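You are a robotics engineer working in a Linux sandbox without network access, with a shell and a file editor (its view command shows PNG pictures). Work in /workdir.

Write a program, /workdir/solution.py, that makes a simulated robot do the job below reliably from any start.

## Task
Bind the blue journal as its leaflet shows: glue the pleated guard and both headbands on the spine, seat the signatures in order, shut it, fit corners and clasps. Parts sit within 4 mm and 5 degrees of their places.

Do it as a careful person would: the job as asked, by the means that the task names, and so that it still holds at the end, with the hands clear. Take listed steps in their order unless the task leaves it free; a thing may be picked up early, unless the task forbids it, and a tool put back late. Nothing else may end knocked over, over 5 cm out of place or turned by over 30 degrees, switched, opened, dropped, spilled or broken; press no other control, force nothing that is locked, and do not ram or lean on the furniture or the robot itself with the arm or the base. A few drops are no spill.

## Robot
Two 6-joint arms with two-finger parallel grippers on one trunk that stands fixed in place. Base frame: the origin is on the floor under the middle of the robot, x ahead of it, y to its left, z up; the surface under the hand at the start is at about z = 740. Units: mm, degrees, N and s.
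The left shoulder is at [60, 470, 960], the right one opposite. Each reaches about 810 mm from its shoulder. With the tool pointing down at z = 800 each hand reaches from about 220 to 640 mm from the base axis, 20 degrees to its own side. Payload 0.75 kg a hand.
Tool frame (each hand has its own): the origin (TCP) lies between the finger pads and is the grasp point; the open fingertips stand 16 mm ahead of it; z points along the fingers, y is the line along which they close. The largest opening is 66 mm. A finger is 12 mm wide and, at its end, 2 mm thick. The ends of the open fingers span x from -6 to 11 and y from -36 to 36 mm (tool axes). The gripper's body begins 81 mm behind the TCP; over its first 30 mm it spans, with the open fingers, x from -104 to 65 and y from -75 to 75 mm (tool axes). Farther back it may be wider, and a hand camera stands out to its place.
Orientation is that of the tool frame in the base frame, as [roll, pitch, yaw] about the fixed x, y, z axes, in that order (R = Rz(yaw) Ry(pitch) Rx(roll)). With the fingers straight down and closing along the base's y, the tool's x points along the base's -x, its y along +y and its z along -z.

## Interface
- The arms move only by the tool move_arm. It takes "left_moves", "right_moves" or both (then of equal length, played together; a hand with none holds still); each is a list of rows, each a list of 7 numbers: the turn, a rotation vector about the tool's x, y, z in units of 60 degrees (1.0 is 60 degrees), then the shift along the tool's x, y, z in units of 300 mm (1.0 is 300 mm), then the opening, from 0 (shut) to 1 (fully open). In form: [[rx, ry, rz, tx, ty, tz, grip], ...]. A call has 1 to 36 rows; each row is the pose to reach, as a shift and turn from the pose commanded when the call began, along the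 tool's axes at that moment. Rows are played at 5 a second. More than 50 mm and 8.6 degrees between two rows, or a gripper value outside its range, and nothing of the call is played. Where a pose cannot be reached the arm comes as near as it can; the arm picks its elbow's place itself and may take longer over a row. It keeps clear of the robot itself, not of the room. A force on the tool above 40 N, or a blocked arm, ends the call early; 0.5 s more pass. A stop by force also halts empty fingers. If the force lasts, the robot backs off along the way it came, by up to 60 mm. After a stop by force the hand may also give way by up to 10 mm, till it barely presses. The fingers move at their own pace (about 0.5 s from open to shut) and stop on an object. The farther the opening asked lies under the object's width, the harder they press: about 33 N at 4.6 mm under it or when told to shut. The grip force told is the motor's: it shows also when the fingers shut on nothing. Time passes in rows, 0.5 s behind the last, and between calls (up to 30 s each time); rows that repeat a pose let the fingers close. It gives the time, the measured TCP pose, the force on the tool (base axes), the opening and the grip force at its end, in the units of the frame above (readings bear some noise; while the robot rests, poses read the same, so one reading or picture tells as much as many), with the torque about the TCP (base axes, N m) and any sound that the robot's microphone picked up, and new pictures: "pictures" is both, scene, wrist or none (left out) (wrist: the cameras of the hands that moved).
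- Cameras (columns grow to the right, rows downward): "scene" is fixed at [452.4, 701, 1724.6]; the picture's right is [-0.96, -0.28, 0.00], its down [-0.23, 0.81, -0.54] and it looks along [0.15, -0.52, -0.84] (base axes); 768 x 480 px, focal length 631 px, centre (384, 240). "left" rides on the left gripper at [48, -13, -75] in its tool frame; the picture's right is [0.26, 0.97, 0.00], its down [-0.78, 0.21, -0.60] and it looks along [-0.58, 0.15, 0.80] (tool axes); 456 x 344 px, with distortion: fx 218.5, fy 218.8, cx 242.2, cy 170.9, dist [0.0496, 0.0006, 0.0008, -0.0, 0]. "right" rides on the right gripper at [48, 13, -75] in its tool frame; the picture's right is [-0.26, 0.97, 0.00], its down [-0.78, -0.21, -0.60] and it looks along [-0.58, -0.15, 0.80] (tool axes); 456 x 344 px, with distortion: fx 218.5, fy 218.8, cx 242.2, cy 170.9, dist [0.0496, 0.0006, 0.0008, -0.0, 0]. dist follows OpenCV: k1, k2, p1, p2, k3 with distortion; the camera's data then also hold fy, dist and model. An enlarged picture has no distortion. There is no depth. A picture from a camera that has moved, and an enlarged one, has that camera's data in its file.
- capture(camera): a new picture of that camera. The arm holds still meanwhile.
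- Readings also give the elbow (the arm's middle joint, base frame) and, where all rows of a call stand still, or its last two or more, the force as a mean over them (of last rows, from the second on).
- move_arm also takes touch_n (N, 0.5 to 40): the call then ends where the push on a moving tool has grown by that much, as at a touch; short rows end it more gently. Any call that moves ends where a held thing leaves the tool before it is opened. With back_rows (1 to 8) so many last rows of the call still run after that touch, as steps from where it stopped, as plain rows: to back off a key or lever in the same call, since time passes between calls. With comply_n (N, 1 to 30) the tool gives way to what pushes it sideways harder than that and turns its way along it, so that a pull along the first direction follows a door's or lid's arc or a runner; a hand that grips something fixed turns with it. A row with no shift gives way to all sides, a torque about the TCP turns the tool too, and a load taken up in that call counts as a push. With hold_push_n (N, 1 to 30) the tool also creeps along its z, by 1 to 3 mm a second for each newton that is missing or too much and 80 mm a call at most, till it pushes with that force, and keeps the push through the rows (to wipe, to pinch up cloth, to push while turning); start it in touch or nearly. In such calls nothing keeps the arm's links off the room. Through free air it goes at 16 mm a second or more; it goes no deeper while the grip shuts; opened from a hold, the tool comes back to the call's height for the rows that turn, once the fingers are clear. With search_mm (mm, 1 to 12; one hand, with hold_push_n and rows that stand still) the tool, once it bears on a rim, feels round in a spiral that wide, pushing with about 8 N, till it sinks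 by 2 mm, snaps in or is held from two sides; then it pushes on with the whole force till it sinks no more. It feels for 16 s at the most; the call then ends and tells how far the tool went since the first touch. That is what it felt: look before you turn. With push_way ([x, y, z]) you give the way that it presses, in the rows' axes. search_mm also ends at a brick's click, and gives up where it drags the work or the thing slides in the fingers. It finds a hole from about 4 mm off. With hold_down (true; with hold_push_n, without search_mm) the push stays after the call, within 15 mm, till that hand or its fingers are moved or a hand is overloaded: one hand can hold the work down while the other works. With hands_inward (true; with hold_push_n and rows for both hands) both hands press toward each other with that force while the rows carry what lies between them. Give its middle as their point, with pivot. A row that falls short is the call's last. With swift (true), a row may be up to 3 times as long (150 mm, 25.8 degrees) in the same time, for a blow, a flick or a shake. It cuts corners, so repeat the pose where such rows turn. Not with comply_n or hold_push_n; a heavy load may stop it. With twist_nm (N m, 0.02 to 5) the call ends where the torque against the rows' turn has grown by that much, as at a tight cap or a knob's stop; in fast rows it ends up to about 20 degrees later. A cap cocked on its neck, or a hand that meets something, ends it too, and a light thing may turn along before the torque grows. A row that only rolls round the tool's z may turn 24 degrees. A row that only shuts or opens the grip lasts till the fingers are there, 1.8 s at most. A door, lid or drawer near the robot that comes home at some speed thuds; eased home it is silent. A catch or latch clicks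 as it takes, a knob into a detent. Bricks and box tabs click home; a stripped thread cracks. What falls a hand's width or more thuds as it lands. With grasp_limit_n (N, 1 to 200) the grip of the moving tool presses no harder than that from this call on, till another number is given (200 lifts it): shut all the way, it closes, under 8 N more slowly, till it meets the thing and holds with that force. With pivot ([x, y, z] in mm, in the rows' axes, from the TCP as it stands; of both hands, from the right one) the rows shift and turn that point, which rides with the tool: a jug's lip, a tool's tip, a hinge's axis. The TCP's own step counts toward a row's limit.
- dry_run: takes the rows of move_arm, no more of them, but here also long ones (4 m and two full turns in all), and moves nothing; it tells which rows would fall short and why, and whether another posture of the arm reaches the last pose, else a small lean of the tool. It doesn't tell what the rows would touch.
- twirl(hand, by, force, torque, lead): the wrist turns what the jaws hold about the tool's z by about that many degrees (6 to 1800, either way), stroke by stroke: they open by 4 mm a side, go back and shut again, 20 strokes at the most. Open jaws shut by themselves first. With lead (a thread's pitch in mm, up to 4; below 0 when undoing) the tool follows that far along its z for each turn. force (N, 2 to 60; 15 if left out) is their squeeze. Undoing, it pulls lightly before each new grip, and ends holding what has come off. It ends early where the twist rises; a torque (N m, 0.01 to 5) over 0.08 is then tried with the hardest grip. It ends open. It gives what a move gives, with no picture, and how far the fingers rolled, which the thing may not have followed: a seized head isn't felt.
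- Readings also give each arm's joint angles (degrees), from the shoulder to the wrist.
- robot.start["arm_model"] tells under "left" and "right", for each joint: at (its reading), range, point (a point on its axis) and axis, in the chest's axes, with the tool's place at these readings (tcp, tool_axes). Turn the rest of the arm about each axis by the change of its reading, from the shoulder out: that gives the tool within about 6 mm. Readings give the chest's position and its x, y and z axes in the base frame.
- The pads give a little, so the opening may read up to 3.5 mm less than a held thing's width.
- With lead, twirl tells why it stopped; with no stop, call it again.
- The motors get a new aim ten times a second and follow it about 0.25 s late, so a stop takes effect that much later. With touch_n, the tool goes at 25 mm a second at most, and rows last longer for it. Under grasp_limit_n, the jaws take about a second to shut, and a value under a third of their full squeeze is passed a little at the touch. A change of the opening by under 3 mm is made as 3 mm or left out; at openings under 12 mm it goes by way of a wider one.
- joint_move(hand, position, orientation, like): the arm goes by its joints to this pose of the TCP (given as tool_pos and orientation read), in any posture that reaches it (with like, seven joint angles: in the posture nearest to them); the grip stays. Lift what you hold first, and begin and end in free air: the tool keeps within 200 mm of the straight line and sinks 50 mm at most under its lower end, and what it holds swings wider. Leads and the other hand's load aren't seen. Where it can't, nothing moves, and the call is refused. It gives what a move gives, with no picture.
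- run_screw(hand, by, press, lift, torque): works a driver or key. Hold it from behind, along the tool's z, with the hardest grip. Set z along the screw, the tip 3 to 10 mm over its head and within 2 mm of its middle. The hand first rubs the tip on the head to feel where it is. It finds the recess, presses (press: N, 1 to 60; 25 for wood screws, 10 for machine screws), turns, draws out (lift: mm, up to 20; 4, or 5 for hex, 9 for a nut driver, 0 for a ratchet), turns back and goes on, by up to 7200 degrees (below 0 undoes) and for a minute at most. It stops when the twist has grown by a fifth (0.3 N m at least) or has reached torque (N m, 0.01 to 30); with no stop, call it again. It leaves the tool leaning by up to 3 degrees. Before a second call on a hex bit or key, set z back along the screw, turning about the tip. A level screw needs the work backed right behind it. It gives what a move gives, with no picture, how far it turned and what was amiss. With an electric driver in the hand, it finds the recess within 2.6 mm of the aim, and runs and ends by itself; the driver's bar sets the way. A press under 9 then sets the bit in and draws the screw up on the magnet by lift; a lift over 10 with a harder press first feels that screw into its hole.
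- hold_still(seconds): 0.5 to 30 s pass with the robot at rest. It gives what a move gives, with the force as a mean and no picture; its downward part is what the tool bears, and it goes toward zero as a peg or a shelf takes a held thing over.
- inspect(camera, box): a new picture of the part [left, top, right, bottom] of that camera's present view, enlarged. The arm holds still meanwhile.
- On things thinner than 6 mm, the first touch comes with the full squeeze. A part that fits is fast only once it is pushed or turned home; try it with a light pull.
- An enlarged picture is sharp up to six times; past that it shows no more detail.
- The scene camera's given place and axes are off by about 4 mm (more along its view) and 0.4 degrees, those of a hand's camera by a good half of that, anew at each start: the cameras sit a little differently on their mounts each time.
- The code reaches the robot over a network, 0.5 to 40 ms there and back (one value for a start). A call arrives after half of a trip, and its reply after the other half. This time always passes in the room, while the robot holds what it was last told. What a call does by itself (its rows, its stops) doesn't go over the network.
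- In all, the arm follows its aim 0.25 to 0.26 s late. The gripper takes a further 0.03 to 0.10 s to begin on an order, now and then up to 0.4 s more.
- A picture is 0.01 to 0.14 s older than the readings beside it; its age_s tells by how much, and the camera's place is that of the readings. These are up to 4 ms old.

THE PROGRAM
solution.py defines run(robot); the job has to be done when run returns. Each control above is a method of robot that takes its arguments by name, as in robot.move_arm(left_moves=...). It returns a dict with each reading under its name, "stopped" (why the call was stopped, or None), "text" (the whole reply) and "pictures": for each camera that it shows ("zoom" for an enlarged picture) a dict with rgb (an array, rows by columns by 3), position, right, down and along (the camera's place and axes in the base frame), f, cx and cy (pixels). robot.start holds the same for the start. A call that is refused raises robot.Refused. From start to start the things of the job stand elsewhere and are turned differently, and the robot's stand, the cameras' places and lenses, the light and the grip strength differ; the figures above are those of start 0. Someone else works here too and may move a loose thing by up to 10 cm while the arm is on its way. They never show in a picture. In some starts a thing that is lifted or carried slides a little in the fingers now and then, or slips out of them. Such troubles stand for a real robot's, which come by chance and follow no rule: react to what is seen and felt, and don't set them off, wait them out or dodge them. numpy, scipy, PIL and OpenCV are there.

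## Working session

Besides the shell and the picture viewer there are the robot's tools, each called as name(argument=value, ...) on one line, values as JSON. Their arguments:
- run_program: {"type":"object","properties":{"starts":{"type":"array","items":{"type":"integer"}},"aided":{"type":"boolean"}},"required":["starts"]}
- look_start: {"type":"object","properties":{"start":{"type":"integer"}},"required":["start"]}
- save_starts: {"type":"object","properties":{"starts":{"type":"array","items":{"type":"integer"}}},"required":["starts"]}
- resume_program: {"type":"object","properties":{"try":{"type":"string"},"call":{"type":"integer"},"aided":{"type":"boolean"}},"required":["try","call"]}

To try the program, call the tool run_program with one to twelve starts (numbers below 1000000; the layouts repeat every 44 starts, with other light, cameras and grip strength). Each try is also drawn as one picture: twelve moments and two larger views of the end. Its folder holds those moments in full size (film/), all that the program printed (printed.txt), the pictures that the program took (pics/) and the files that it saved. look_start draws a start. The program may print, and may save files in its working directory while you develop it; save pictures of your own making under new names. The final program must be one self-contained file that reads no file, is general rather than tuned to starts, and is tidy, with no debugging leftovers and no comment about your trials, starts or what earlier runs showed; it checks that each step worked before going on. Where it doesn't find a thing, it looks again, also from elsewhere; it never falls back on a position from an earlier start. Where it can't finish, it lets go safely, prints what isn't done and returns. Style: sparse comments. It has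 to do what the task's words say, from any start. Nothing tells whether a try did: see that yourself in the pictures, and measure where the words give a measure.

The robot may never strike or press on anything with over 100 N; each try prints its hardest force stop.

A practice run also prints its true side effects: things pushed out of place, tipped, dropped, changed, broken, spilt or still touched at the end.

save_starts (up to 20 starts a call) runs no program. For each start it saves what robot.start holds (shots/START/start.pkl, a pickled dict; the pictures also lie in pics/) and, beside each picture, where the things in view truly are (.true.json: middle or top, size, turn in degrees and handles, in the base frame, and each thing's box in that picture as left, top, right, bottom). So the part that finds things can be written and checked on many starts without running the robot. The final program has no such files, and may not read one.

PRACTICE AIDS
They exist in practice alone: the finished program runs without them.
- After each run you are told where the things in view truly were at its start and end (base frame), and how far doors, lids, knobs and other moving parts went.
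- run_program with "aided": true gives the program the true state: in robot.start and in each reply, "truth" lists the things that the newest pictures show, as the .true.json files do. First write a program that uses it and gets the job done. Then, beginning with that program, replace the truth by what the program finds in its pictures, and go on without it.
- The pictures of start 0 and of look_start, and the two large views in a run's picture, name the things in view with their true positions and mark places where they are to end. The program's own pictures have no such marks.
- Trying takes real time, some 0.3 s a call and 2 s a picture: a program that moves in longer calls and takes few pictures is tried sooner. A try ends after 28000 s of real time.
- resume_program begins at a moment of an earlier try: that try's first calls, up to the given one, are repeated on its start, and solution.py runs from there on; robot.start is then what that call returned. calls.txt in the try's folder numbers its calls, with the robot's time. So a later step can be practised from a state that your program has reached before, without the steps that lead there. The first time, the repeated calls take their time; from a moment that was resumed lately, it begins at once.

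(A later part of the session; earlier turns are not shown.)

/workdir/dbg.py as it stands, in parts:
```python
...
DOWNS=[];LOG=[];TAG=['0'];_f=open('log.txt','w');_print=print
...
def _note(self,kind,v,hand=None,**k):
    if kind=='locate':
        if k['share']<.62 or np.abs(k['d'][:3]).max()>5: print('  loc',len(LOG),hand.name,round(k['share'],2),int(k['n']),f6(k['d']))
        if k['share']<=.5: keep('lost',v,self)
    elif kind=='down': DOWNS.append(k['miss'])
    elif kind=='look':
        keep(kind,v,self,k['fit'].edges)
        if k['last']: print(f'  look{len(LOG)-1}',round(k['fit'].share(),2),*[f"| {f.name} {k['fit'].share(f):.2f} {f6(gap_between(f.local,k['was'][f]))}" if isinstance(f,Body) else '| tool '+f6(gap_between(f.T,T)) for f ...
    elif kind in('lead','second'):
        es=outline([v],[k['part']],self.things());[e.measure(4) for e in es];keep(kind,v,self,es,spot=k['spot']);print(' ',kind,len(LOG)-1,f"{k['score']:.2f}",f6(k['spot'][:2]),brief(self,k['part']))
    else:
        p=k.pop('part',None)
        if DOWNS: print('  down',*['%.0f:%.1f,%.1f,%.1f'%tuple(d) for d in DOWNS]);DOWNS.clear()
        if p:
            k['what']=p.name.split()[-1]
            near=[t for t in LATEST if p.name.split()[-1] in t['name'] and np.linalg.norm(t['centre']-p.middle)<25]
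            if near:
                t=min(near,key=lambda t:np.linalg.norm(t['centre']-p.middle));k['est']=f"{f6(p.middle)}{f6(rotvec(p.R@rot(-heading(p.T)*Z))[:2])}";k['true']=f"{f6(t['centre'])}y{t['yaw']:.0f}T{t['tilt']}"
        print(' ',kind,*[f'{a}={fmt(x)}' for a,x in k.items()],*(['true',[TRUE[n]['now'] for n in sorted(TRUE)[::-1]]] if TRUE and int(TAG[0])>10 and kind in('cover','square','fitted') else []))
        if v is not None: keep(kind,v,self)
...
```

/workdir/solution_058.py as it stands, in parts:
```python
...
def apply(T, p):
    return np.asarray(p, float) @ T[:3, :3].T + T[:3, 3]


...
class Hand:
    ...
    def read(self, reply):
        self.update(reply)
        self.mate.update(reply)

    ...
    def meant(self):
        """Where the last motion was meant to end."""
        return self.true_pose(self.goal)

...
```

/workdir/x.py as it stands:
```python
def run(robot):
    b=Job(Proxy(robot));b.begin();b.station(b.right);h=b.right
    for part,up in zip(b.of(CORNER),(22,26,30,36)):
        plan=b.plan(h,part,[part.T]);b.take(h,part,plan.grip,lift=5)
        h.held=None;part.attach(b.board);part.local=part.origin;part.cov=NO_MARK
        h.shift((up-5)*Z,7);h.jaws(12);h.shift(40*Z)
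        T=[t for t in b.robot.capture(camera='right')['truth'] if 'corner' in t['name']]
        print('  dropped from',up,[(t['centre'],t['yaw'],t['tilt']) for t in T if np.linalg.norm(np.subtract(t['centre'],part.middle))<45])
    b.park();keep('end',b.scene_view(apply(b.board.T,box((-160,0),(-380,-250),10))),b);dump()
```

run_program(starts=[77,85,121,129,165,173,76,78,80,83,84,87], aided=true)

```text
start 77: the program ran to its end; ended at 7 s after 5 calls; force stops 0; side effects: none; picture: runs/064_start77/film.png
truly, at the start (base frame, mm): pleated guard middle [310.0, 111.0, 757.0], turned -15.0 degrees; striped headband middle [464.0, -162.0, 756.0], turned -50.0 degrees; striped headband middle [581.0, -146.0, 754.0], turned 44.0 degrees; red tabbed signature middle [442.0, 439.0, 800.0], turned -90.0 degrees; yellow tabbed signature middle [442.0, 363.0, 800.0], turned -90.0 degrees; green tabbed signature middle [442.0, 515.0, 800.0], turned -90.0 degrees; blue tabbed signature middle [442.0, 401.0, 800.0], turned -90.0 degrees; purple tabbed signature middle [442.0, 477.0, 800.0], turned -90.0 degrees; brass corner middle [391.0, -120.0, 776.0], turned -90.0 degrees; brass corner middle [323.0, -120.0, 776.0], turned 90.0 degrees; brass corner middle [391.0, -180.0, 776.0], turned -90.0 degrees; brass corner middle [323.0, -180.0, 776.0], turned 90.0 degrees; brass clasp middle [357.0, -35.0, 760.0], turned -86.0 degrees; brass clasp middle [307.0, -35.0, 760.0], turned -95.0 degrees; case back board middle [452.0, 86.0, 772.0], turned to -0.0 degrees (shut 90.0, open 0.0); blue journal case middle [452.0, 165.0, 772.0], turned -90.0 degrees
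truly, at the end (base frame, mm): pleated guard middle [310.0, 111.0, 757.0], turned -15.0 degrees; striped headband middle [464.0, -162.0, 756.0], turned -50.0 degrees; striped headband middle [581.0, -146.0, 754.0], turned 44.0 degrees; red tabbed signature middle [442.0, 439.0, 800.0], turned -90.0 degrees; yellow tabbed signature middle [442.0, 363.0, 800.0], turned -90.0 degrees; green tabbed signature middle [442.0, 515.0, 800.0], turned -90.0 degrees; blue tabbed signature middle [442.0, 401.0, 800.0], turned -90.0 degrees; purple tabbed signature middle [442.0, 477.0, 800.0], turned -90.0 degrees; brass corner middle [391.0, -120.0, 776.0], turned -90.0 degrees; brass corner middle [323.0, -120.0, 776.0], turned 90.0 degrees; brass corner middle [391.0, -180.0, 776.0], turned -90.0 degrees; brass corner middle [323.0, -180.0, 776.0], turned 90.0 degrees; brass clasp middle [357.0, -35.0, 760.0], turned -86.0 degrees; brass clasp middle [307.0, -35.0, 760.0], turned -95.0 degrees; case back board middle [452.0, 86.0, 772.0], turned to -0.0 degrees (shut 90.0, open 0.0); blue journal case middle [452.0, 165.0, 772.0], turned -90.0 degrees
truly, parts that move: case back board turns from 90 (shut) to 0 (open) degrees: -0 at the start, -0 to -0 on the way, -0 at the end
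start 0.0 [287.4, 16.3, 974.8] [-179.0, -0.5, -179.8] 66.0 [64.9, 41.0, 0.0, 43.7, 0.1, 96.3, 64.6]
hold 1.5 [287.7, 16.4, 973.4] [-179.0, -0.4, -179.8] 66.0 [64.9, 41.0, 0.0, 44.0, 0.0, 96.1, 64.6]
rows shut 3.0 [287.5, 16.5, 973.4] [-179.1, -0.5, -179.7] 0.0 [64.9, 41.0, 0.0, 44.0, 0.1, 96.1, 64.6]
rows shut 4.1 [287.4, 16.5, 973.4] [-179.1, -0.5, -179.7] 0.0 [64.9, 41.0, 0.0, 44.0, 0.1, 96.1, 64.6]
open 5.9 [287.4, 16.7, 972.2] [-179.1, -0.4, -179.7] 49.8 [64.9, 41.0, 0.0, 44.3, 0.0, 95.7, 64.6]
open 7.0 [287.4, 16.7, 972.2] [-179.1, -0.4, -179.7] 49.8 [64.9, 41.0, 0.0, 44.3, 0.0, 95.7, 64.6]

start 85: the program ran to its end; ended at 7 s after 5 calls; force stops 0; side effects: none; picture: runs/064_start85/film.png
truly, at the start (base frame, mm): pleated guard middle [477.0, -70.0, 757.0], turned -88.0 degrees; striped headband middle [597.0, -143.0, 748.0], turned -90.0 degrees; striped headband middle [435.0, -200.0, 756.0], turned -18.0 degrees; red tabbed signature middle [442.0, 389.0, 800.0], turned -90.0 degrees; yellow tabbed signature middle [442.0, 313.0, 800.0], turned -90.0 degrees; green tabbed signature middle [442.0, 465.0, 800.0], turned -90.0 degrees; blue tabbed signature middle [442.0, 351.0, 800.0], turned -90.0 degrees; purple tabbed signature middle [442.0, 427.0, 800.0], turned -90.0 degrees; brass corner middle [392.0, -170.0, 776.0], turned -90.0 degrees; brass corner middle [323.0, -170.0, 776.0], turned 90.0 degrees; brass corner middle [392.0, -230.0, 776.0], turned -90.0 degrees; brass corner middle [323.0, -230.0, 776.0], turned 90.0 degrees; brass clasp middle [357.0, -85.0, 760.0], turned -86.0 degrees; brass clasp middle [307.0, -85.0, 760.0], turned -95.0 degrees; case back board middle [452.0, 36.0, 772.0], turned to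 -0.0 degrees (shut 90.0, open 0.0); blue journal case middle [452.0, 115.0, 772.0], turned -90.0 degrees
truly, at the end (base frame, mm): pleated guard middle [477.0, -70.0, 757.0], turned -88.0 degrees; striped headband middle [597.0, -143.0, 748.0], turned -90.0 degrees; striped headband middle [435.0, -200.0, 756.0], turned -18.0 degrees; red tabbed signature middle [442.0, 389.0, 800.0], turned -90.0 degrees; yellow tabbed signature middle [442.0, 313.0, 800.0], turned -90.0 degrees; green tabbed signature middle [442.0, 465.0, 800.0], turned -90.0 degrees; blue tabbed signature middle [442.0, 351.0, 800.0], turned -90.0 degrees; purple tabbed signature middle [442.0, 427.0, 800.0], turned -90.0 degrees; brass corner middle [392.0, -170.0, 776.0], turned -90.0 degrees; brass corner middle [323.0, -170.0, 776.0], turned 90.0 degrees; brass corner middle [392.0, -230.0, 776.0], turned -90.0 degrees; brass corner middle [323.0, -230.0, 776.0], turned 90.0 degrees; brass clasp middle [357.0, -85.0, 760.0], turned -86.0 degrees; brass clasp middle [307.0, -85.0, 760.0], turned -95.0 degrees; case back board middle [452.0, 36.0, 772.0], turned to -0.0 degrees (shut 90.0, open 0.0); blue journal case middle [452.0, 115.0, 772.0], turned -90.0 degrees
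truly, parts that move: case back board turns from 90 (shut) to 0 (open) degrees: -0 at the start, -0 to -0 on the way, -0 at the end
start 0.0 [349.5, -39.3, 975.3] [-179.2, -0.5, -179.6] 66.1 [56.1, 35.4, 0.0, 53.6, 0.0, 91.9, 55.7]
hold 1.5 [349.0, -39.9, 975.5] [-179.0, -0.7, -179.7] 66.1 [56.1, 35.4, 0.0, 53.6, 0.0, 92.2, 55.7]
rows shut 3.1 [350.1, -38.6, 974.9] [-179.4, -0.4, -179.7] 0.0 [56.1, 35.4, 0.0, 53.7, 0.0, 91.7, 55.7]
rows shut 4.2 [350.0, -38.6, 974.9] [-179.3, -0.4, -179.7] 0.0 [56.1, 35.4, 0.0, 53.7, 0.0, 91.7, 55.7]
open 5.7 [349.4, -39.6, 975.2] [-179.1, -0.6, -179.7] 50.0 [56.1, 35.4, 0.0, 53.7, 0.0, 92.0, 55.7]
open 6.9 [349.4, -39.5, 975.4] [-179.1, -0.6, -179.7] 50.0 [56.1, 35.4, 0.0, 53.6, 0.0, 92.0, 55.7]

start 121: the program ran to its end; ended at 7 s after 5 calls; force stops 0; side effects: none; picture: runs/064_start121/film.png
truly, at the start (base frame, mm): pleated guard middle [310.0, 111.0, 757.0], turned -15.0 degrees; striped headband middle [581.0, -146.0, 754.0], turned 44.0 degrees; red tabbed signature middle [442.0, 439.0, 800.0], turned -90.0 degrees; yellow tabbed signature middle [442.0, 363.0, 800.0], turned -90.0 degrees; green tabbed signature middle [442.0, 515.0, 800.0], turned -90.0 degrees; blue tabbed signature middle [442.0, 401.0, 800.0], turned -90.0 degrees; purple tabbed signature middle [442.0, 477.0, 800.0], turned -90.0 degrees; brass corner middle [391.0, -120.0, 776.0], turned -90.0 degrees; brass corner middle [323.0, -120.0, 776.0], turned 90.0 degrees; brass corner middle [391.0, -180.0, 776.0], turned -90.0 degrees; brass corner middle [323.0, -180.0, 776.0], turned 90.0 degrees; brass clasp middle [357.0, -35.0, 760.0], turned -86.0 degrees; brass clasp middle [307.0, -35.0, 760.0], turned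 -95.0 degrees; case back board middle [452.0, 86.0, 772.0], turned to -0.0 degrees (shut 90.0, open 0.0); blue journal case middle [452.0, 165.0, 772.0], turned -90.0 degrees; nozzle glue bottle middle [517.0, -170.0, 813.0], turned -90.0 degrees
truly, at the end (base frame, mm): pleated guard middle [310.0, 111.0, 757.0], turned -15.0 degrees; striped headband middle [581.0, -146.0, 754.0], turned 44.0 degrees; red tabbed signature middle [442.0, 439.0, 800.0], turned -90.0 degrees; yellow tabbed signature middle [442.0, 363.0, 800.0], turned -90.0 degrees; green tabbed signature middle [442.0, 515.0, 800.0], turned -90.0 degrees; blue tabbed signature middle [442.0, 401.0, 800.0], turned -90.0 degrees; purple tabbed signature middle [442.0, 477.0, 800.0], turned -90.0 degrees; brass corner middle [391.0, -120.0, 776.0], turned -90.0 degrees; brass corner middle [323.0, -120.0, 776.0], turned 90.0 degrees; brass corner middle [391.0, -180.0, 776.0], turned -90.0 degrees; brass corner middle [323.0, -180.0, 776.0], turned 90.0 degrees; brass clasp middle [357.0, -35.0, 760.0], turned -86.0 degrees; brass clasp middle [307.0, -35.0, 760.0], turned -95.0 degrees; case back board middle [452.0, 86.0, 772.0], turned to -0.0 degrees (shut 90.0, open 0.0); blue journal case middle [452.0, 165.0, 772.0], turned -90.0 degrees; nozzle glue bottle middle [517.0, -170.0, 813.0], turned -90.0 degrees
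truly, parts that move: case back board turns from 90 (shut) to 0 (open) degrees: -0 at the start, -0 to -0 on the way, -0 at the end
start 0.0 [352.5, 4.4, 974.2] [-179.1, -0.6, -179.8] 66.0 [58.3, 50.4, 0.0, 26.3, 0.1, 104.4, 58.1]
hold 1.5 [352.9, 4.8, 972.5] [-179.1, -0.6, -179.8] 66.0 [58.3, 50.4, 0.0, 26.7, 0.1, 104.0, 58.1]
rows shut 3.1 [352.3, 4.1, 973.8] [-179.0, -0.7, -179.8] 0.0 [58.3, 50.4, 0.0, 26.4, 0.1, 104.4, 58.1]
rows shut 4.2 [352.3, 4.1, 973.8] [-179.0, -0.7, -179.8] 0.0 [58.3, 50.4, 0.0, 26.4, 0.1, 104.4, 58.1]
open 5.7 [352.5, 4.4, 972.5] [-179.0, -0.6, -179.8] 49.3 [58.3, 50.4, 0.0, 26.7, 0.1, 104.1, 58.1]
open 6.9 [352.5, 4.4, 972.5] [-179.0, -0.6, -179.8] 49.3 [58.3, 50.4, 0.0, 26.7, 0.1, 104.1, 58.1]

start 129: the program ran to its end; ended at 7 s after 5 calls; force stops 0; side effects: none; picture: runs/064_start129/film.png
truly, at the start (base frame, mm): pleated guard middle [477.0, -70.0, 757.0], turned -88.0 degrees; striped headband middle [597.0, -143.0, 748.0], turned -90.0 degrees; striped headband middle [435.0, -200.0, 756.0], turned -18.0 degrees; red tabbed signature middle [442.0, 389.0, 800.0], turned -90.0 degrees; yellow tabbed signature middle [442.0, 313.0, 800.0], turned -90.0 degrees; green tabbed signature middle [442.0, 465.0, 800.0], turned -90.0 degrees; blue tabbed signature middle [442.0, 351.0, 800.0], turned -90.0 degrees; purple tabbed signature middle [442.0, 427.0, 800.0], turned -90.0 degrees; brass corner middle [391.0, -170.0, 776.0], turned -90.0 degrees; brass corner middle [323.0, -170.0, 776.0], turned 90.0 degrees; brass corner middle [391.0, -230.0, 776.0], turned -90.0 degrees; brass corner middle [323.0, -230.0, 776.0], turned 90.0 degrees; brass clasp middle [357.0, -85.0, 760.0], turned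 -86.0 degrees; brass clasp middle [307.0, -85.0, 760.0], turned -95.0 degrees; case front board middle [452.0, 194.0, 772.0], turned to -0.0 degrees (shut 90.0, open 0.0); case back board middle [452.0, 36.0, 772.0], turned to -0.0 degrees (shut 90.0, open 0.0)
truly, at the end (base frame, mm): pleated guard middle [477.0, -70.0, 757.0], turned -88.0 degrees; striped headband middle [597.0, -143.0, 748.0], turned -90.0 degrees; striped headband middle [435.0, -200.0, 756.0], turned -18.0 degrees; red tabbed signature middle [442.0, 389.0, 800.0], turned -90.0 degrees; yellow tabbed signature middle [442.0, 313.0, 800.0], turned -90.0 degrees; green tabbed signature middle [442.0, 465.0, 800.0], turned -90.0 degrees; blue tabbed signature middle [442.0, 351.0, 800.0], turned -90.0 degrees; purple tabbed signature middle [442.0, 427.0, 800.0], turned -90.0 degrees; brass corner middle [391.0, -170.0, 776.0], turned -90.0 degrees; brass corner middle [323.0, -170.0, 776.0], turned 90.0 degrees; brass corner middle [391.0, -230.0, 776.0], turned -90.0 degrees; brass corner middle [323.0, -230.0, 776.0], turned 90.0 degrees; brass clasp middle [357.0, -85.0, 760.0], turned -86.0 degrees; brass clasp middle [307.0, -85.0, 760.0], turned -95.0 degrees; case front board middle [452.0, 194.0, 772.0], turned to -0.0 degrees (shut 90.0, open 0.0); case back board middle [452.0, 36.0, 772.0], turned to -0.0 degrees (shut 90.0, open 0.0)
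truly, parts that move: case front board turns from 90 (shut) to 0 (open) degrees: -0 at the start, -0 to -0 on the way, -0 at the end; case back board turns from 90 (shut) to 0 (open) degrees: -0 at the start, -0 to -0 on the way, -0 at the end
start 0.0 [280.0, -66.0, 1053.3] [-179.2, -0.5, -179.7] 65.9 [61.4, 21.6, 0.0, 61.5, 0.0, 97.9, 61.0]
hold 1.5 [280.1, -66.2, 1053.4] [-179.1, -0.5, -179.7] 65.9 [61.4, 21.6, 0.0, 61.5, 0.0, 98.0, 61.0]
rows shut 3.0 [280.3, -65.8, 1053.3] [-179.2, -0.4, -179.7] 0.0 [61.4, 21.6, 0.0, 61.5, 0.0, 97.8, 61.0]
rows shut 4.2 [280.2, -65.8, 1053.3] [-179.2, -0.4, -179.7] 0.0 [61.4, 21.6, 0.0, 61.5, 0.0, 97.8, 61.0]
open 5.7 [280.3, -66.1, 1053.3] [-179.1, -0.4, -179.7] 49.3 [61.4, 21.6, 0.0, 61.5, -0.1, 97.9, 61.0]
open 6.8 [280.3, -66.1, 1053.4] [-179.1, -0.4, -179.7] 49.3 [61.4, 21.6, 0.0, 61.5, -0.1, 97.9, 61.0]

start 165: the program ran to its end; ended at 7 s after 5 calls; force stops 0; side effects: none; picture: runs/064_start165/film.png
truly, at the start (base frame, mm): pleated guard middle [310.0, 111.0, 757.0], turned -15.0 degrees; striped headband middle [581.0, -146.0, 754.0], turned 44.0 degrees; red tabbed signature middle [442.0, 439.0, 800.0], turned -90.0 degrees; yellow tabbed signature middle [442.0, 363.0, 800.0], turned -90.0 degrees; green tabbed signature middle [442.0, 515.0, 800.0], turned -90.0 degrees; blue tabbed signature middle [442.0, 401.0, 800.0], turned -90.0 degrees; purple tabbed signature middle [442.0, 477.0, 800.0], turned -90.0 degrees; brass corner middle [391.0, -120.0, 776.0], turned -90.0 degrees; brass corner middle [323.0, -120.0, 776.0], turned 90.0 degrees; brass corner middle [391.0, -180.0, 776.0], turned -90.0 degrees; brass corner middle [323.0, -180.0, 776.0], turned 90.0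 degrees; brass clasp middle [357.0, -35.0, 760.0], turned -86.0 degrees; brass clasp middle [307.0, -35.0, 760.0], turned -95.0 degrees; case back board middle [452.0, 86.0, 772.0], turned to -0.0 degrees (shut 90.0, open 0.0); nozzle glue bottle middle [517.0, -170.0, 813.0], turned -90.0 degrees; blue journal case middle [452.0, 165.0, 772.0], turned -90.0 degrees
truly, at the end (base frame, mm): pleated guard middle [310.0, 111.0, 757.0], turned -15.0 degrees; striped headband middle [464.0, -162.0, 756.0], turned -50.0 degrees; striped headband middle [581.0, -146.0, 754.0], turned 44.0 degrees; red tabbed signature middle [442.0, 439.0, 800.0], turned -90.0 degrees; yellow tabbed signature middle [442.0, 363.0, 800.0], turned -90.0 degrees; green tabbed signature middle [442.0, 515.0, 800.0], turned -90.0 degrees; blue tabbed signature middle [442.0, 401.0, 800.0], turned -90.0 degrees; purple tabbed signature middle [442.0, 477.0, 800.0], turned -90.0 degrees; brass corner middle [391.0, -120.0, 776.0], turned -90.0 degrees; brass corner middle [323.0, -120.0, 776.0], turned 90.0 degrees; brass corner middle [391.0, -180.0, 776.0], turned -90.0 degrees; brass corner middle [323.0, -180.0, 776.0], turned 90.0 degrees; brass clasp middle [357.0, -35.0, 760.0], turned -86.0 degrees; brass clasp middle [307.0, -35.0, 760.0], turned -95.0 degrees; case back board middle [452.0, 86.0, 772.0], turned to -0.0 degrees (shut 90.0, open 0.0); nozzle glue bottle middle [517.0, -170.0, 813.0], turned -90.0 degrees
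truly, parts that move: case back board turns from 90 (shut) to 0 (open) degrees: -0 at the start, -0 to -0 on the way, -0 at the end
start 0.0 [352.2, -5.1, 974.4] [-179.1, -0.6, -179.8] 66.0 [57.8, 45.9, 0.0, 34.9, 0.1, 100.3, 57.6]
hold 1.5 [352.3, -4.5, 973.7] [-179.1, -0.6, -179.8] 66.0 [57.8, 45.9, 0.0, 35.0, 0.1, 100.1, 57.6]
rows shut 3.0 [352.3, -4.6, 973.6] [-179.1, -0.6, -179.8] 0.0 [57.8, 45.9, 0.0, 35.1, 0.1, 100.1, 57.6]
rows shut 4.2 [352.3, -4.6, 973.6] [-179.1, -0.6, -179.8] 0.0 [57.8, 45.9, 0.0, 35.1, 0.1, 100.1, 57.6]
open 6.1 [352.5, -4.5, 972.7] [-179.2, -0.6, -179.8] 49.5 [57.8, 45.8, 0.0, 35.3, 0.1, 99.9, 57.6]
open 7.2 [352.5, -4.6, 972.7] [-179.1, -0.6, -179.8] 49.5 [57.8, 45.8, 0.0, 35.4, 0.1, 99.8, 57.6]

start 173: the program ran to its end; ended at 7 s after 5 calls; force stops 0; side effects: none; picture: runs/064_start173/film.png
truly, at the start (base frame, mm): pleated guard middle [477.0, -70.0, 757.0], turned -88.0 degrees; striped headband middle [597.0, -143.0, 748.0], turned -90.0 degrees; striped headband middle [435.0, -200.0, 756.0], turned -18.0 degrees; red tabbed signature middle [442.0, 389.0, 800.0], turned -90.0 degrees; yellow tabbed signature middle [442.0, 313.0, 800.0], turned -90.0 degrees; green tabbed signature middle [442.0, 465.0, 800.0], turned -90.0 degrees; blue tabbed signature middle [442.0, 351.0, 800.0], turned -90.0 degrees; purple tabbed signature middle [442.0, 427.0, 800.0], turned -90.0 degrees; brass corner middle [391.0, -170.0, 776.0], turned -90.0 degrees; brass corner middle [323.0, -170.0, 776.0], turned 90.0 degrees; brass corner middle [391.0, -230.0, 776.0], turned -90.0 degrees; brass corner middle [323.0, -230.0, 776.0], turned 90.0 degrees; brass clasp middle [357.0, -85.0, 760.0],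 turned -86.0 degrees; brass clasp middle [307.0, -85.0, 760.0], turned -95.0 degrees; case front board middle [452.0, 194.0, 772.0], turned to -0.0 degrees (shut 90.0, open 0.0); blue journal case middle [452.0, 115.0, 772.0], turned -90.0 degrees
truly, at the end (base frame, mm): pleated guard middle [477.0, -70.0, 757.0], turned -88.0 degrees; striped headband middle [597.0, -143.0, 748.0], turned -90.0 degrees; striped headband middle [435.0, -200.0, 756.0], turned -18.0 degrees; red tabbed signature middle [442.0, 389.0, 800.0], turned -90.0 degrees; yellow tabbed signature middle [442.0, 313.0, 800.0], turned -90.0 degrees; green tabbed signature middle [442.0, 465.0, 800.0], turned -90.0 degrees; blue tabbed signature middle [442.0, 351.0, 800.0], turned -90.0 degrees; purple tabbed signature middle [442.0, 427.0, 800.0], turned -90.0 degrees; brass corner middle [391.0, -170.0, 776.0], turned -90.0 degrees; brass corner middle [323.0, -170.0, 776.0], turned 90.0 degrees; brass corner middle [391.0, -230.0, 776.0], turned -90.0 degrees; brass corner middle [323.0, -230.0, 776.0], turned 90.0 degrees; brass clasp middle [357.0, -85.0, 760.0], turned -86.0 degrees; brass clasp middle [307.0, -85.0, 760.0], turned -95.0 degrees; case front board middle [452.0, 194.0, 772.0], turned to -0.0 degrees (shut 90.0, open 0.0); blue journal case middle [452.0, 115.0, 772.0], turned -90.0 degrees
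truly, parts that move: case front board turns from 90 (shut) to 0 (open) degrees: -0 at the start, -0 to -0 on the way, -0 at the end
start 0.0 [342.3, -83.4, 1039.0] [-179.2, -0.5, -179.7] 65.9 [53.9, 25.7, 0.0, 57.7, 0.0, 97.5, 53.5]
hold 1.5 [342.3, -83.4, 1039.0] [-179.2, -0.5, -179.7] 65.9 [53.9, 25.7, 0.0, 57.7, 0.0, 97.6, 53.5]
rows shut 3.1 [342.3, -83.4, 1039.0] [-179.2, -0.5, -179.7] 0.0 [53.9, 25.7, 0.0, 57.7, 0.0, 97.6, 53.5]
rows shut 4.2 [342.3, -83.4, 1039.0] [-179.2, -0.5, -179.7] 0.0 [53.9, 25.7, 0.0, 57.7, 0.0, 97.6, 53.5]
open 5.8 [342.3, -83.4, 1039.1] [-179.2, -0.5, -179.7] 50.0 [53.9, 25.7, 0.0, 57.7, 0.0, 97.6, 53.5]
open 6.9 [342.3, -83.4, 1039.1] [-179.2, -0.5, -179.7] 50.0 [53.9, 25.7, 0.0, 57.7, 0.0, 97.6, 53.5]

start 76: the program ran to its end; ended at 7 s after 5 calls; force stops 0; side effects: none; picture: runs/064_start76/film.png
truly, at the start (base frame, mm): pleated guard middle [477.0, -20.0, 757.0], turned -88.0 degrees; striped headband middle [408.0, -156.0, 756.0], turned 9.0 degrees; striped headband middle [507.0, -116.0, 756.0], turned 45.0 degrees; red tabbed signature middle [442.0, 439.0, 800.0], turned -90.0 degrees; yellow tabbed signature middle [442.0, 363.0, 800.0], turned -90.0 degrees; green tabbed signature middle [442.0, 515.0, 800.0], turned -90.0 degrees; blue tabbed signature middle [442.0, 401.0, 800.0], turned -90.0 degrees; purple tabbed signature middle [442.0, 477.0, 800.0], turned -90.0 degrees; brass corner middle [391.0, -120.0, 776.0], turned -90.0 degrees; brass corner middle [323.0, -120.0, 776.0], turned 90.0 degrees; brass corner middle [391.0, -180.0, 776.0], turned -90.0 degrees; brass corner middle [323.0, -180.0, 776.0], turned 90.0 degrees; brass clasp middle [357.0, -35.0, 760.0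], turned -86.0 degrees; brass clasp middle [300.0, -34.0, 756.0], turned -173.0 degrees; case back board middle [452.0, 86.0, 772.0], turned to -0.0 degrees (shut 90.0, open 0.0); nozzle glue bottle middle [517.0, -170.0, 813.0], turned -90.0 degrees
truly, at the end (base frame, mm): pleated guard middle [477.0, -20.0, 757.0], turned -88.0 degrees; striped headband middle [408.0, -156.0, 756.0], turned 9.0 degrees; striped headband middle [507.0, -116.0, 756.0], turned 45.0 degrees; red tabbed signature middle [442.0, 439.0, 800.0], turned -90.0 degrees; yellow tabbed signature middle [442.0, 363.0, 800.0], turned -90.0 degrees; green tabbed signature middle [442.0, 515.0, 800.0], turned -90.0 degrees; blue tabbed signature middle [442.0, 401.0, 800.0], turned -90.0 degrees; purple tabbed signature middle [442.0, 477.0, 800.0], turned -90.0 degrees; brass corner middle [391.0, -120.0, 776.0], turned -90.0 degrees; brass corner middle [323.0, -120.0, 776.0], turned 90.0 degrees; brass corner middle [391.0, -180.0, 776.0], turned -90.0 degrees; brass corner middle [323.0, -180.0, 776.0], turned 90.0 degrees; brass clasp middle [357.0, -35.0, 760.0], turned -86.0 degrees; brass clasp middle [300.0, -34.0, 756.0], turned -173.0 degrees; case back board middle [452.0, 86.0, 772.0], turned to -0.0 degrees (shut 90.0, open 0.0); nozzle glue bottle middle [517.0, -170.0, 813.0], turned -90.0 degrees
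truly, parts that move: case back board turns from 90 (shut) to 0 (open) degrees: -0 at the start, -0 to -0 on the way, -0 at the end
start 0.0 [352.2, -2.1, 974.4] [-179.1, -0.6, -179.7] 66.0 [58.0, 47.0, 0.0, 32.8, 0.1, 101.3, 57.7]
hold 1.5 [352.1, -2.1, 973.5] [-179.1, -0.6, -179.7] 66.0 [58.0, 47.0, 0.0, 33.0, 0.1, 101.1, 57.7]
rows shut 3.0 [352.1, -2.1, 973.5] [-179.1, -0.6, -179.7] 0.0 [58.0, 47.0, 0.0, 33.0, 0.1, 101.1, 57.7]
rows shut 4.2 [352.0, -2.1, 973.4] [-179.1, -0.6, -179.7] 0.0 [58.0, 47.0, 0.0, 33.1, 0.1, 101.0, 57.7]
open 5.5 [352.0, -2.1, 973.4] [-179.1, -0.6, -179.7] 49.7 [58.0, 47.0, 0.0, 33.1, 0.1, 101.0, 57.7]
open 6.6 [352.0, -2.1, 973.4] [-179.1, -0.6, -179.7] 49.7 [58.0, 47.0, 0.0, 33.1, 0.1, 101.0, 57.7]

start 78: the program ran to its end; ended at 7 s after 5 calls; force stops 0; side effects: none; picture: runs/064_start78/film.png
truly, at the start (base frame, mm): pleated guard middle [477.0, -120.0, 757.0], turned -88.0 degrees; striped headband middle [282.0, -331.0, 748.0], turned -45.0 degrees; striped headband middle [571.0, -257.0, 756.0], turned 14.0 degrees; red tabbed signature middle [442.0, 339.0, 800.0], turned -90.0 degrees; yellow tabbed signature middle [442.0, 263.0, 800.0], turned -90.0 degrees; green tabbed signature middle [442.0, 415.0, 800.0], turned -90.0 degrees; blue tabbed signature middle [442.0, 301.0, 800.0], turned -90.0 degrees; purple tabbed signature middle [442.0, 377.0, 800.0], turned -90.0 degrees; brass corner middle [392.0, -220.0, 776.0], turned -90.0 degrees; brass corner middle [323.0, -220.0, 776.0], turned 90.0 degrees; brass corner middle [392.0, -280.0, 776.0], turned -90.0 degrees; brass corner middle [323.0, -280.0, 776.0], turned 90.0 degrees; brass clasp middle [357.0, -135.0, 760.0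], turned -86.0 degrees; brass clasp middle [307.0, -135.0, 760.0], turned -95.0 degrees; case front board middle [452.0, 144.0, 772.0], turned to -0.0 degrees (shut 90.0, open 0.0); case back board middle [452.0, -14.0, 772.0], turned to -0.0 degrees (shut 90.0, open 0.0)
truly, at the end (base frame, mm): pleated guard middle [477.0, -120.0, 757.0], turned -88.0 degrees; striped headband middle [282.0, -331.0, 748.0], turned -45.0 degrees; striped headband middle [571.0, -257.0, 756.0], turned 14.0 degrees; red tabbed signature middle [442.0, 339.0, 800.0], turned -90.0 degrees; yellow tabbed signature middle [442.0, 263.0, 800.0], turned -90.0 degrees; green tabbed signature middle [442.0, 415.0, 800.0], turned -90.0 degrees; blue tabbed signature middle [442.0, 301.0, 800.0], turned -90.0 degrees; purple tabbed signature middle [442.0, 377.0, 800.0], turned -90.0 degrees; brass corner middle [392.0, -220.0, 776.0], turned -90.0 degrees; brass corner middle [323.0, -220.0, 776.0], turned 90.0 degrees; brass corner middle [392.0, -280.0, 776.0], turned -90.0 degrees; brass corner middle [323.0, -280.0, 776.0], turned 90.0 degrees; brass clasp middle [357.0, -135.0, 760.0], turned -86.0 degrees; brass clasp middle [307.0, -135.0, 760.0], turned -95.0 degrees; case front board middle [452.0, 144.0, 772.0], turned to -0.0 degrees (shut 90.0, open 0.0); case back board middle [452.0, -14.0, 772.0], turned to -0.0 degrees (shut 90.0, open 0.0)
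truly, parts that move: case front board turns from 90 (shut) to 0 (open) degrees: -0 at the start, -0 to -0 on the way, -0 at the end; case back board turns from 90 (shut) to 0 (open) degrees: -0 at the start, -0 to -0 on the way, -0 at the end
start 0.0 [269.5, -102.9, 1070.4] [-179.3, -0.2, -179.8] 66.1 [60.3, 13.3, 0.0, 70.7, -0.1, 96.8, 60.1]
hold 1.5 [269.4, -103.0, 1070.4] [-179.3, -0.3, -179.8] 66.1 [60.3, 13.3, 0.0, 70.7, -0.1, 96.8, 60.1]
rows shut 3.0 [269.2, -102.9, 1070.4] [-179.4, -0.3, -179.8] 0.0 [60.3, 13.3, 0.0, 70.7, 0.0, 96.8, 60.1]
rows shut 4.2 [269.3, -102.9, 1070.4] [-179.4, -0.3, -179.8] 0.0 [60.3, 13.3, 0.0, 70.7, 0.0, 96.8, 60.1]
open 5.5 [269.8, -103.3, 1070.4] [-179.2, -0.1, -179.8] 49.6 [60.3, 13.3, 0.0, 70.7, -0.2, 96.8, 60.1]
open 6.6 [269.8, -103.3, 1070.4] [-179.2, -0.1, -179.8] 49.6 [60.3, 13.3, 0.0, 70.7, -0.2, 96.8, 60.1]

start 80: the program ran to its end; ended at 7 s after 5 calls; force stops 0; side effects: none; picture: runs/064_start80/film.png
truly, at the start (base frame, mm): pleated guard middle [527.0, -120.0, 757.0], turned -88.0 degrees; striped headband middle [514.0, -264.0, 756.0], turned -107.0 degrees; striped headband middle [326.0, -291.0, 752.0], turned 176.0 degrees; red tabbed signature middle [492.0, 339.0, 800.0], turned -90.0 degrees; yellow tabbed signature middle [492.0, 263.0, 800.0], turned -90.0 degrees; green tabbed signature middle [492.0, 415.0, 800.0], turned -90.0 degrees; blue tabbed signature middle [492.0, 301.0, 800.0], turned -90.0 degrees; purple tabbed signature middle [492.0, 377.0, 800.0], turned -90.0 degrees; brass corner middle [442.0, -220.0, 776.0], turned -90.0 degrees; brass corner middle [373.0, -220.0, 776.0], turned 90.0 degrees; brass corner middle [442.0, -280.0, 776.0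], turned -90.0 degrees; brass corner middle [373.0, -280.0, 776.0], turned 90.0 degrees; brass clasp middle [407.0, -135.0, 760.0], turned -86.0 degrees; brass clasp middle [357.0, -135.0, 760.0], turned -95.0 degrees; case back board middle [502.0, -14.0, 772.0], turned to -0.0 degrees (shut 90.0, open 0.0); case front board middle [502.0, 144.0, 772.0], turned to -0.0 degrees (shut 90.0, open 0.0)
truly, at the end (base frame, mm): pleated guard middle [527.0, -120.0, 757.0], turned -88.0 degrees; striped headband middle [514.0, -264.0, 756.0], turned -107.0 degrees; striped headband middle [326.0, -291.0, 752.0], turned 176.0 degrees; red tabbed signature middle [492.0, 339.0, 800.0], turned -90.0 degrees; yellow tabbed signature middle [492.0, 263.0, 800.0], turned -90.0 degrees; green tabbed signature middle [492.0, 415.0, 800.0], turned -90.0 degrees; blue tabbed signature middle [492.0, 301.0, 800.0], turned -90.0 degrees; purple tabbed signature middle [492.0, 377.0, 800.0], turned -90.0 degrees; brass corner middle [442.0, -220.0, 776.0], turned -90.0 degrees; brass corner middle [373.0, -220.0, 776.0], turned 90.0 degrees; brass corner middle [442.0, -280.0, 776.0], turned -90.0 degrees; brass corner middle [373.0, -280.0, 776.0], turned 90.0 degrees; brass clasp middle [407.0, -135.0, 760.0], turned -86.0 degrees; brass clasp middle [357.0, -135.0, 760.0], turned -95.0 degrees; case back board middle [502.0, -14.0, 772.0], turned to -0.0 degrees (shut 90.0, open 0.0); case front board middle [502.0, 144.0, 772.0], turned to -0.0 degrees (shut 90.0, open 0.0)
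truly, parts that move: case back board turns from 90 (shut) to 0 (open) degrees: -0 at the start, -0 to -0 on the way, -0 at the end; case front board turns from 90 (shut) to 0 (open) degrees: -0 at the start, -0 to -0 on the way, -0 at the end
start 0.0 [333.7, -113.7, 1027.3] [-179.3, -0.5, -179.7] 66.1 [52.5, 18.6, 0.0, 71.0, 0.0, 91.3, 52.1]
hold 1.5 [333.6, -113.8, 1027.3] [-179.3, -0.5, -179.7] 66.1 [52.5, 18.6, 0.0, 71.0, 0.0, 91.3, 52.1]
rows shut 3.1 [333.7, -113.8, 1027.3] [-179.3, -0.5, -179.7] 0.0 [52.4, 18.6, 0.0, 71.0, 0.0, 91.3, 52.1]
rows shut 4.2 [333.7, -113.8, 1027.4] [-179.3, -0.5, -179.7] 0.0 [52.4, 18.6, 0.0, 71.0, 0.0, 91.3, 52.1]
open 5.6 [333.7, -113.8, 1027.4] [-179.3, -0.5, -179.7] 49.4 [52.4, 18.6, 0.0, 71.0, 0.0, 91.3, 52.1]
open 6.7 [333.7, -113.8, 1027.4] [-179.3, -0.5, -179.7] 49.4 [52.4, 18.6, 0.0, 71.0, 0.1, 91.3, 52.1]

start 83: the program ran to its end; ended at 7 s after 5 calls; force stops 0; side effects: none; picture: runs/064_start83/film.png
truly, at the start (base frame, mm): pleated guard middle [527.0, -170.0, 757.0], turned -88.0 degrees; striped headband middle [440.0, -383.0, 753.0], turned 71.0 degrees; striped headband middle [505.0, -297.0, 756.0], turned 66.0 degrees; red tabbed signature middle [492.0, 289.0, 800.0], turned -90.0 degrees; yellow tabbed signature middle [492.0, 213.0, 800.0], turned -90.0 degrees; green tabbed signature middle [492.0, 365.0, 800.0], turned -90.0 degrees; blue tabbed signature middle [492.0, 251.0, 800.0], turned -90.0 degrees; purple tabbed signature middle [492.0, 327.0, 800.0], turned -90.0 degrees; brass corner middle [441.0, -270.0, 776.0], turned -90.0 degrees; brass corner middle [373.0, -270.0, 776.0], turned 90.0 degrees; brass corner middle [441.0, -330.0, 776.0], turned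 -90.0 degrees; brass corner middle [373.0, -330.0, 776.0], turned 90.0 degrees; brass clasp middle [407.0, -185.0, 760.0], turned -86.0 degrees; brass clasp middle [357.0, -185.0, 760.0], turned -95.0 degrees; nozzle glue bottle middle [567.0, -320.0, 813.0], turned -90.0 degrees; case back board middle [502.0, -64.0, 772.0], turned to -0.0 degrees (shut 90.0, open 0.0)
truly, at the end (base frame, mm): pleated guard middle [527.0, -170.0, 757.0], turned -88.0 degrees; striped headband middle [440.0, -383.0, 753.0], turned 71.0 degrees; striped headband middle [505.0, -297.0, 756.0], turned 66.0 degrees; red tabbed signature middle [492.0, 289.0, 800.0], turned -90.0 degrees; yellow tabbed signature middle [492.0, 213.0, 800.0], turned -90.0 degrees; green tabbed signature middle [492.0, 365.0, 800.0], turned -90.0 degrees; blue tabbed signature middle [492.0, 251.0, 800.0], turned -90.0 degrees; purple tabbed signature middle [492.0, 327.0, 800.0], turned -90.0 degrees; brass corner middle [441.0, -270.0, 776.0], turned -90.0 degrees; brass corner middle [373.0, -270.0, 776.0], turned 90.0 degrees; brass corner middle [441.0, -330.0, 776.0], turned -90.0 degrees; brass corner middle [373.0, -330.0, 776.0], turned 90.0 degrees; brass clasp middle [407.0, -185.0, 760.0], turned -86.0 degrees; brass clasp middle [357.0, -185.0, 760.0], turned -95.0 degrees; nozzle glue bottle middle [567.0, -320.0, 813.0], turned -90.0 degrees; case back board middle [502.0, -64.0, 772.0], turned to -0.0 degrees (shut 90.0, open 0.0)
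truly, parts that move: case back board turns from 90 (shut) to 0 (open) degrees: -0 at the start, -0 to -0 on the way, -0 at the end
start 0.0 [365.4, -200.6, 1006.9] [-179.4, -0.7, -179.8] 66.0 [41.4, 10.4, 0.0, 86.8, 0.0, 83.7, 41.2]
hold 1.5 [365.4, -200.6, 1006.9] [-179.4, -0.7, -179.8] 66.0 [41.4, 10.4, 0.0, 86.8, 0.0, 83.7, 41.2]
rows shut 3.0 [365.4, -200.7, 1006.9] [-179.4, -0.7, -179.8] 0.0 [41.4, 10.4, 0.0, 86.8, 0.0, 83.7, 41.2]
rows shut 4.2 [365.3, -200.6, 1006.9] [-179.4, -0.7, -179.8] 0.0 [41.4, 10.4, 0.0, 86.8, 0.0, 83.7, 41.2]
open 5.7 [365.3, -200.7, 1006.9] [-179.4, -0.7, -179.8] 49.7 [41.4, 10.4, 0.0, 86.8, 0.0, 83.7, 41.2]
open 6.8 [365.3, -200.6, 1006.9] [-179.4, -0.7, -179.8] 49.7 [41.4, 10.4, 0.0, 86.8, 0.0, 83.7, 41.2]

start 84: the program ran to its end; ended at 7 s after 5 calls; force stops 0; side effects: none; picture: runs/064_start84/film.png
truly, at the start (base frame, mm): pleated guard middle [577.0, -70.0, 757.0], turned -88.0 degrees; striped headband middle [443.0, -273.0, 756.0], turned -7.0 degrees; striped headband middle [569.0, -182.0, 756.0], turned 24.0 degrees; red tabbed signature middle [542.0, 389.0, 800.0], turned -90.0 degrees; yellow tabbed signature middle [542.0, 313.0, 800.0], turned -90.0 degrees; green tabbed signature middle [542.0, 465.0, 800.0], turned -90.0 degrees; blue tabbed signature middle [542.0, 351.0, 800.0], turned -90.0 degrees; purple tabbed signature middle [542.0, 427.0, 800.0], turned -90.0 degrees; brass corner middle [491.0, -170.0, 776.0], turned -90.0 degrees; brass corner middle [423.0, -170.0, 776.0], turned 90.0 degrees; brass corner middle [491.0, -230.0, 776.0], turned -90.0 degrees; brass corner middle [423.0, -230.0, 776.0], turned 90.0 degrees; brass clasp middle [457.0, -85.0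, 760.0], turned -86.0 degrees; brass clasp middle [407.0, -85.0, 760.0], turned -95.0 degrees; case back board middle [552.0, 36.0, 772.0], turned to -0.0 degrees (shut 90.0, open 0.0); nozzle glue bottle middle [617.0, -220.0, 813.0], turned -90.0 degrees
truly, at the end (base frame, mm): pleated guard middle [577.0, -70.0, 757.0], turned -88.0 degrees; striped headband middle [443.0, -273.0, 756.0], turned -7.0 degrees; striped headband middle [569.0, -182.0, 756.0], turned 24.0 degrees; red tabbed signature middle [542.0, 389.0, 800.0], turned -90.0 degrees; yellow tabbed signature middle [542.0, 313.0, 800.0], turned -90.0 degrees; green tabbed signature middle [542.0, 465.0, 800.0], turned -90.0 degrees; blue tabbed signature middle [542.0, 351.0, 800.0], turned -90.0 degrees; purple tabbed signature middle [542.0, 427.0, 800.0], turned -90.0 degrees; brass corner middle [491.0, -170.0, 776.0], turned -90.0 degrees; brass corner middle [423.0, -170.0, 776.0], turned 90.0 degrees; brass corner middle [491.0, -230.0, 776.0], turned -90.0 degrees; brass corner middle [423.0, -230.0, 776.0], turned 90.0 degrees; brass clasp middle [457.0, -85.0, 760.0], turned -86.0 degrees; brass clasp middle [407.0, -85.0, 760.0], turned -95.0 degrees; case back board middle [552.0, 36.0, 772.0], turned to -0.0 degrees (shut 90.0, open 0.0); nozzle glue bottle middle [617.0, -220.0, 813.0], turned -90.0 degrees
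truly, parts that move: case back board turns from 90 (shut) to 0 (open) degrees: -0 at the start, -0 to -0 on the way, -0 at the end
start 0.0 [344.1, -73.8, 975.4] [-179.1, -0.6, -179.8] 66.0 [54.4, 27.7, 0.0, 66.7, 0.0, 86.7, 54.1]
hold 1.5 [344.2, -73.9, 975.4] [-179.1, -0.5, -179.8] 66.0 [54.4, 27.7, 0.0, 66.7, -0.1, 86.7, 54.1]
rows shut 3.1 [344.5, -74.0, 975.5] [-179.0, -0.5, -179.8] 0.0 [54.4, 27.7, 0.0, 66.7, -0.2, 86.7, 54.1]
rows shut 4.2 [344.5, -74.0, 975.6] [-179.0, -0.5, -179.8] 0.0 [54.4, 27.7, 0.0, 66.7, -0.2, 86.8, 54.1]
open 5.5 [344.1, -73.2, 975.4] [-179.2, -0.5, -179.8] 49.4 [54.4, 27.7, 0.0, 66.7, 0.0, 86.6, 54.1]
open 6.6 [344.1, -73.3, 975.4] [-179.2, -0.5, -179.8] 49.4 [54.4, 27.7, 0.0, 66.7, 0.0, 86.6, 54.1]

start 87: the program ran to its end; ended at 7 s after 5 calls; force stops 0; side effects: none; picture: runs/064_start87/film.png
truly, at the start (base frame, mm): pleated guard middle [295.0, 152.0, 757.0], turned -164.0 degrees; striped headband middle [585.0, -141.0, 748.0], turned -77.0 degrees; striped headband middle [513.0, -100.0, 756.0], turned -17.0 degrees; red tabbed signature middle [442.0, 439.0, 800.0], turned -90.0 degrees; yellow tabbed signature middle [442.0, 363.0, 800.0], turned -90.0 degrees; green tabbed signature middle [442.0, 515.0, 800.0], turned -90.0 degrees; blue tabbed signature middle [442.0, 401.0, 800.0], turned -90.0 degrees; purple tabbed signature middle [442.0, 477.0, 800.0], turned -90.0 degrees; brass corner middle [392.0, -120.0, 776.0], turned -90.0 degrees; brass corner middle [323.0, -120.0, 776.0], turned 90.0 degrees; brass corner middle [392.0, -180.0, 776.0], turned -90.0 degrees; brass corner middle [323.0, -180.0, 776.0], turned 90.0 degrees; brass clasp middle [440.0, -35.0, 760.0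], turned 111.0 degrees; brass clasp middle [567.0, -54.0, 756.0], turned -148.0 degrees; case back board middle [452.0, 86.0, 772.0], turned to -0.0 degrees (shut 90.0, open 0.0); nozzle glue bottle middle [517.0, -170.0, 813.0], turned -90.0 degrees
truly, at the end (base frame, mm): pleated guard middle [295.0, 152.0, 757.0], turned -164.0 degrees; striped headband middle [585.0, -141.0, 748.0], turned -77.0 degrees; striped headband middle [513.0, -100.0, 756.0], turned -17.0 degrees; red tabbed signature middle [442.0, 439.0, 800.0], turned -90.0 degrees; yellow tabbed signature middle [442.0, 363.0, 800.0], turned -90.0 degrees; green tabbed signature middle [442.0, 515.0, 800.0], turned -90.0 degrees; blue tabbed signature middle [442.0, 401.0, 800.0], turned -90.0 degrees; purple tabbed signature middle [442.0, 477.0, 800.0], turned -90.0 degrees; brass corner middle [392.0, -120.0, 776.0], turned -90.0 degrees; brass corner middle [323.0, -120.0, 776.0], turned 90.0 degrees; brass corner middle [392.0, -180.0, 776.0], turned -90.0 degrees; brass corner middle [323.0, -180.0, 776.0], turned 90.0 degrees; brass clasp middle [440.0, -35.0, 760.0], turned 111.0 degrees; brass clasp middle [567.0, -54.0, 756.0], turned -148.0 degrees; case back board middle [452.0, 86.0, 772.0], turned to -0.0 degrees (shut 90.0, open 0.0); nozzle glue bottle middle [517.0, -170.0, 813.0], turned -90.0 degrees
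truly, parts that move: case back board turns from 90 (shut) to 0 (open) degrees: -0 at the start, -0 to -0 on the way, -0 at the end
start 0.0 [287.4, -14.1, 1041.2] [-179.1, -0.4, -179.7] 66.0 [63.5, 35.0, 0.0, 41.7, 0.1, 104.3, 63.1]
hold 1.5 [287.0, -14.8, 1041.7] [-179.0, -0.5, -179.7] 66.0 [63.5, 35.0, 0.0, 41.6, 0.0, 104.6, 63.1]
rows shut 3.0 [287.3, -14.8, 1042.9] [-179.1, -0.5, -179.7] 0.0 [63.5, 35.0, 0.0, 41.3, 0.0, 104.7, 63.1]
rows shut 4.2 [287.3, -14.8, 1042.8] [-179.1, -0.4, -179.7] 0.0 [63.5, 35.0, 0.0, 41.3, 0.0, 104.7, 63.1]
open 5.5 [287.3, -14.8, 1042.8] [-179.1, -0.4, -179.7] 49.6 [63.5, 35.0, 0.0, 41.3, 0.0, 104.7, 63.1]
open 6.6 [287.3, -14.8, 1042.8] [-179.1, -0.4, -179.7] 49.6 [63.5, 35.0, 0.0, 41.3, 0.0, 104.7, 63.1]
```

```bash
cd /workdir && python3 - <<'E'
s=open('dbg.py').read()
a="""    elif kind=='down': DOWNS.append(k['miss'])
"""
assert a in s
s=s.replace(a,"""    elif kind=='down':
        h=self.left;m=k['miss']
        if h.held in self.signatures:
            c=min(([w*73,0,0] for w in(1,-1)),key=lambda c:apply(h.meant@h.held.local,c)[2]);m=np.r_[m[0],apply(h.held.T,c)-apply(h.meant@h.held.local,c)]
        DOWNS.append(m)
""")
open('dbg.py','w').write(s)
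E
echo 'LAST[0]=10' > x.py && ./build.sh dbg.py x.py
diff src_ctx13/i_job.py src/i_job.py; wc -l solution.py
```

```text
258c258
<             """It drops the last bit, so that it lies flat when the glue takes."""
---
>             """It drops the last bit, so that it lies flat when the glue takes; the arm is relaxed lest it creep on meanwhile."""
261c261,264
<                 miss = hand.settle(above(goal() @ inv(hand.held.local), 5), -7 * Z, tries=1)
---
>                 T = above(goal() @ inv(hand.held.local), 5)
>                 hand.settle(T, -7 * Z, tries=1)
>                 hand.relax()
>                 miss = gap_between(T, hand.tool.T)
309c312,314
<         """One end goes into the pleat first and slides up to the guard's end wall; then the other end fits, too."""
---
>         """One end goes into the pleat first and slides up to the guard's end wall; then the other end fits, too.
> 
>         If it lands on a fold, the next try keeps a little away from that side."""
312c317,318
<         slot = lambda x, z, tilt: guard.T @ pose([way * (73 + x), PITCH * (2 - k), z], rot(way * tilt * Y)) @ pose(-way * 73 * X)
---
>         slot = lambda x, z, tilt, y=0: guard.T @ pose([way * (73 + x), PITCH * (2 - k) + y, z], rot(way * tilt * Y)) @ pose(-way * 73 * X)
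>         astray = lambda: apply(inv(slot(0, 0, 0)) @ signature.T, way * 73 * X)[1]
320,327c326,335
<             for last in (False, False, True):
<                 self.bring(hand, lambda: slot(-3.5, 9.5, 3.5), 14, [guard] * (k == 0), np.array([0, 5.0, -6]))
<                 for waypoint in ((-3.5, 9.5, 3.5), (1, 9.5, 3.5), (1, 8, 0), (0.5, 5, 0)):
<                     hand.step(slot(*waypoint) @ inv(signature.local))
<                     blocked = hand.tool.p[2] - hand.meant[2, 3] > 4
<                     if blocked:
<                         break
<                 self.note('seat', None, part=signature, miss=gap_between(signature.T, slot(0, 4.3, 0)))
---
>             aside = 0
>             for _ in range(3):
>                 entry = lambda: slot(-3.5, 9.5, 3.5, aside)
>                 self.bring(hand, entry, 14, [guard] * (k == 0), np.array([0, 5.0, -6]))
>                 blocked = self.lower(hand, entry() @ inv(signature.local), 0) > 4 or abs(astray()) > PITCH / 2
>                 for waypoint in ((1, 9.5, 3.5), (1, 8, 0), (0.5, 5, 0)):
>                     if not blocked:
>                         hand.step(slot(*waypoint) @ inv(signature.local))
>                         blocked = hand.tool.p[2] - hand.meant[2, 3] > 4
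>                 self.note('seat', None, part=signature, miss=gap_between(signature.T, slot(0, 4.3, 0)), astray=astray(), aside=aside)
329a338
>                 aside = -1.3 * np.sign(astray())
331,332c340,341
<                 if last:
<                     raise Trouble(f'the {signature.name} does not go in')
---
>             else:
>                 raise Trouble(f'the {signature.name} does not go in')
2420 solution.py
```

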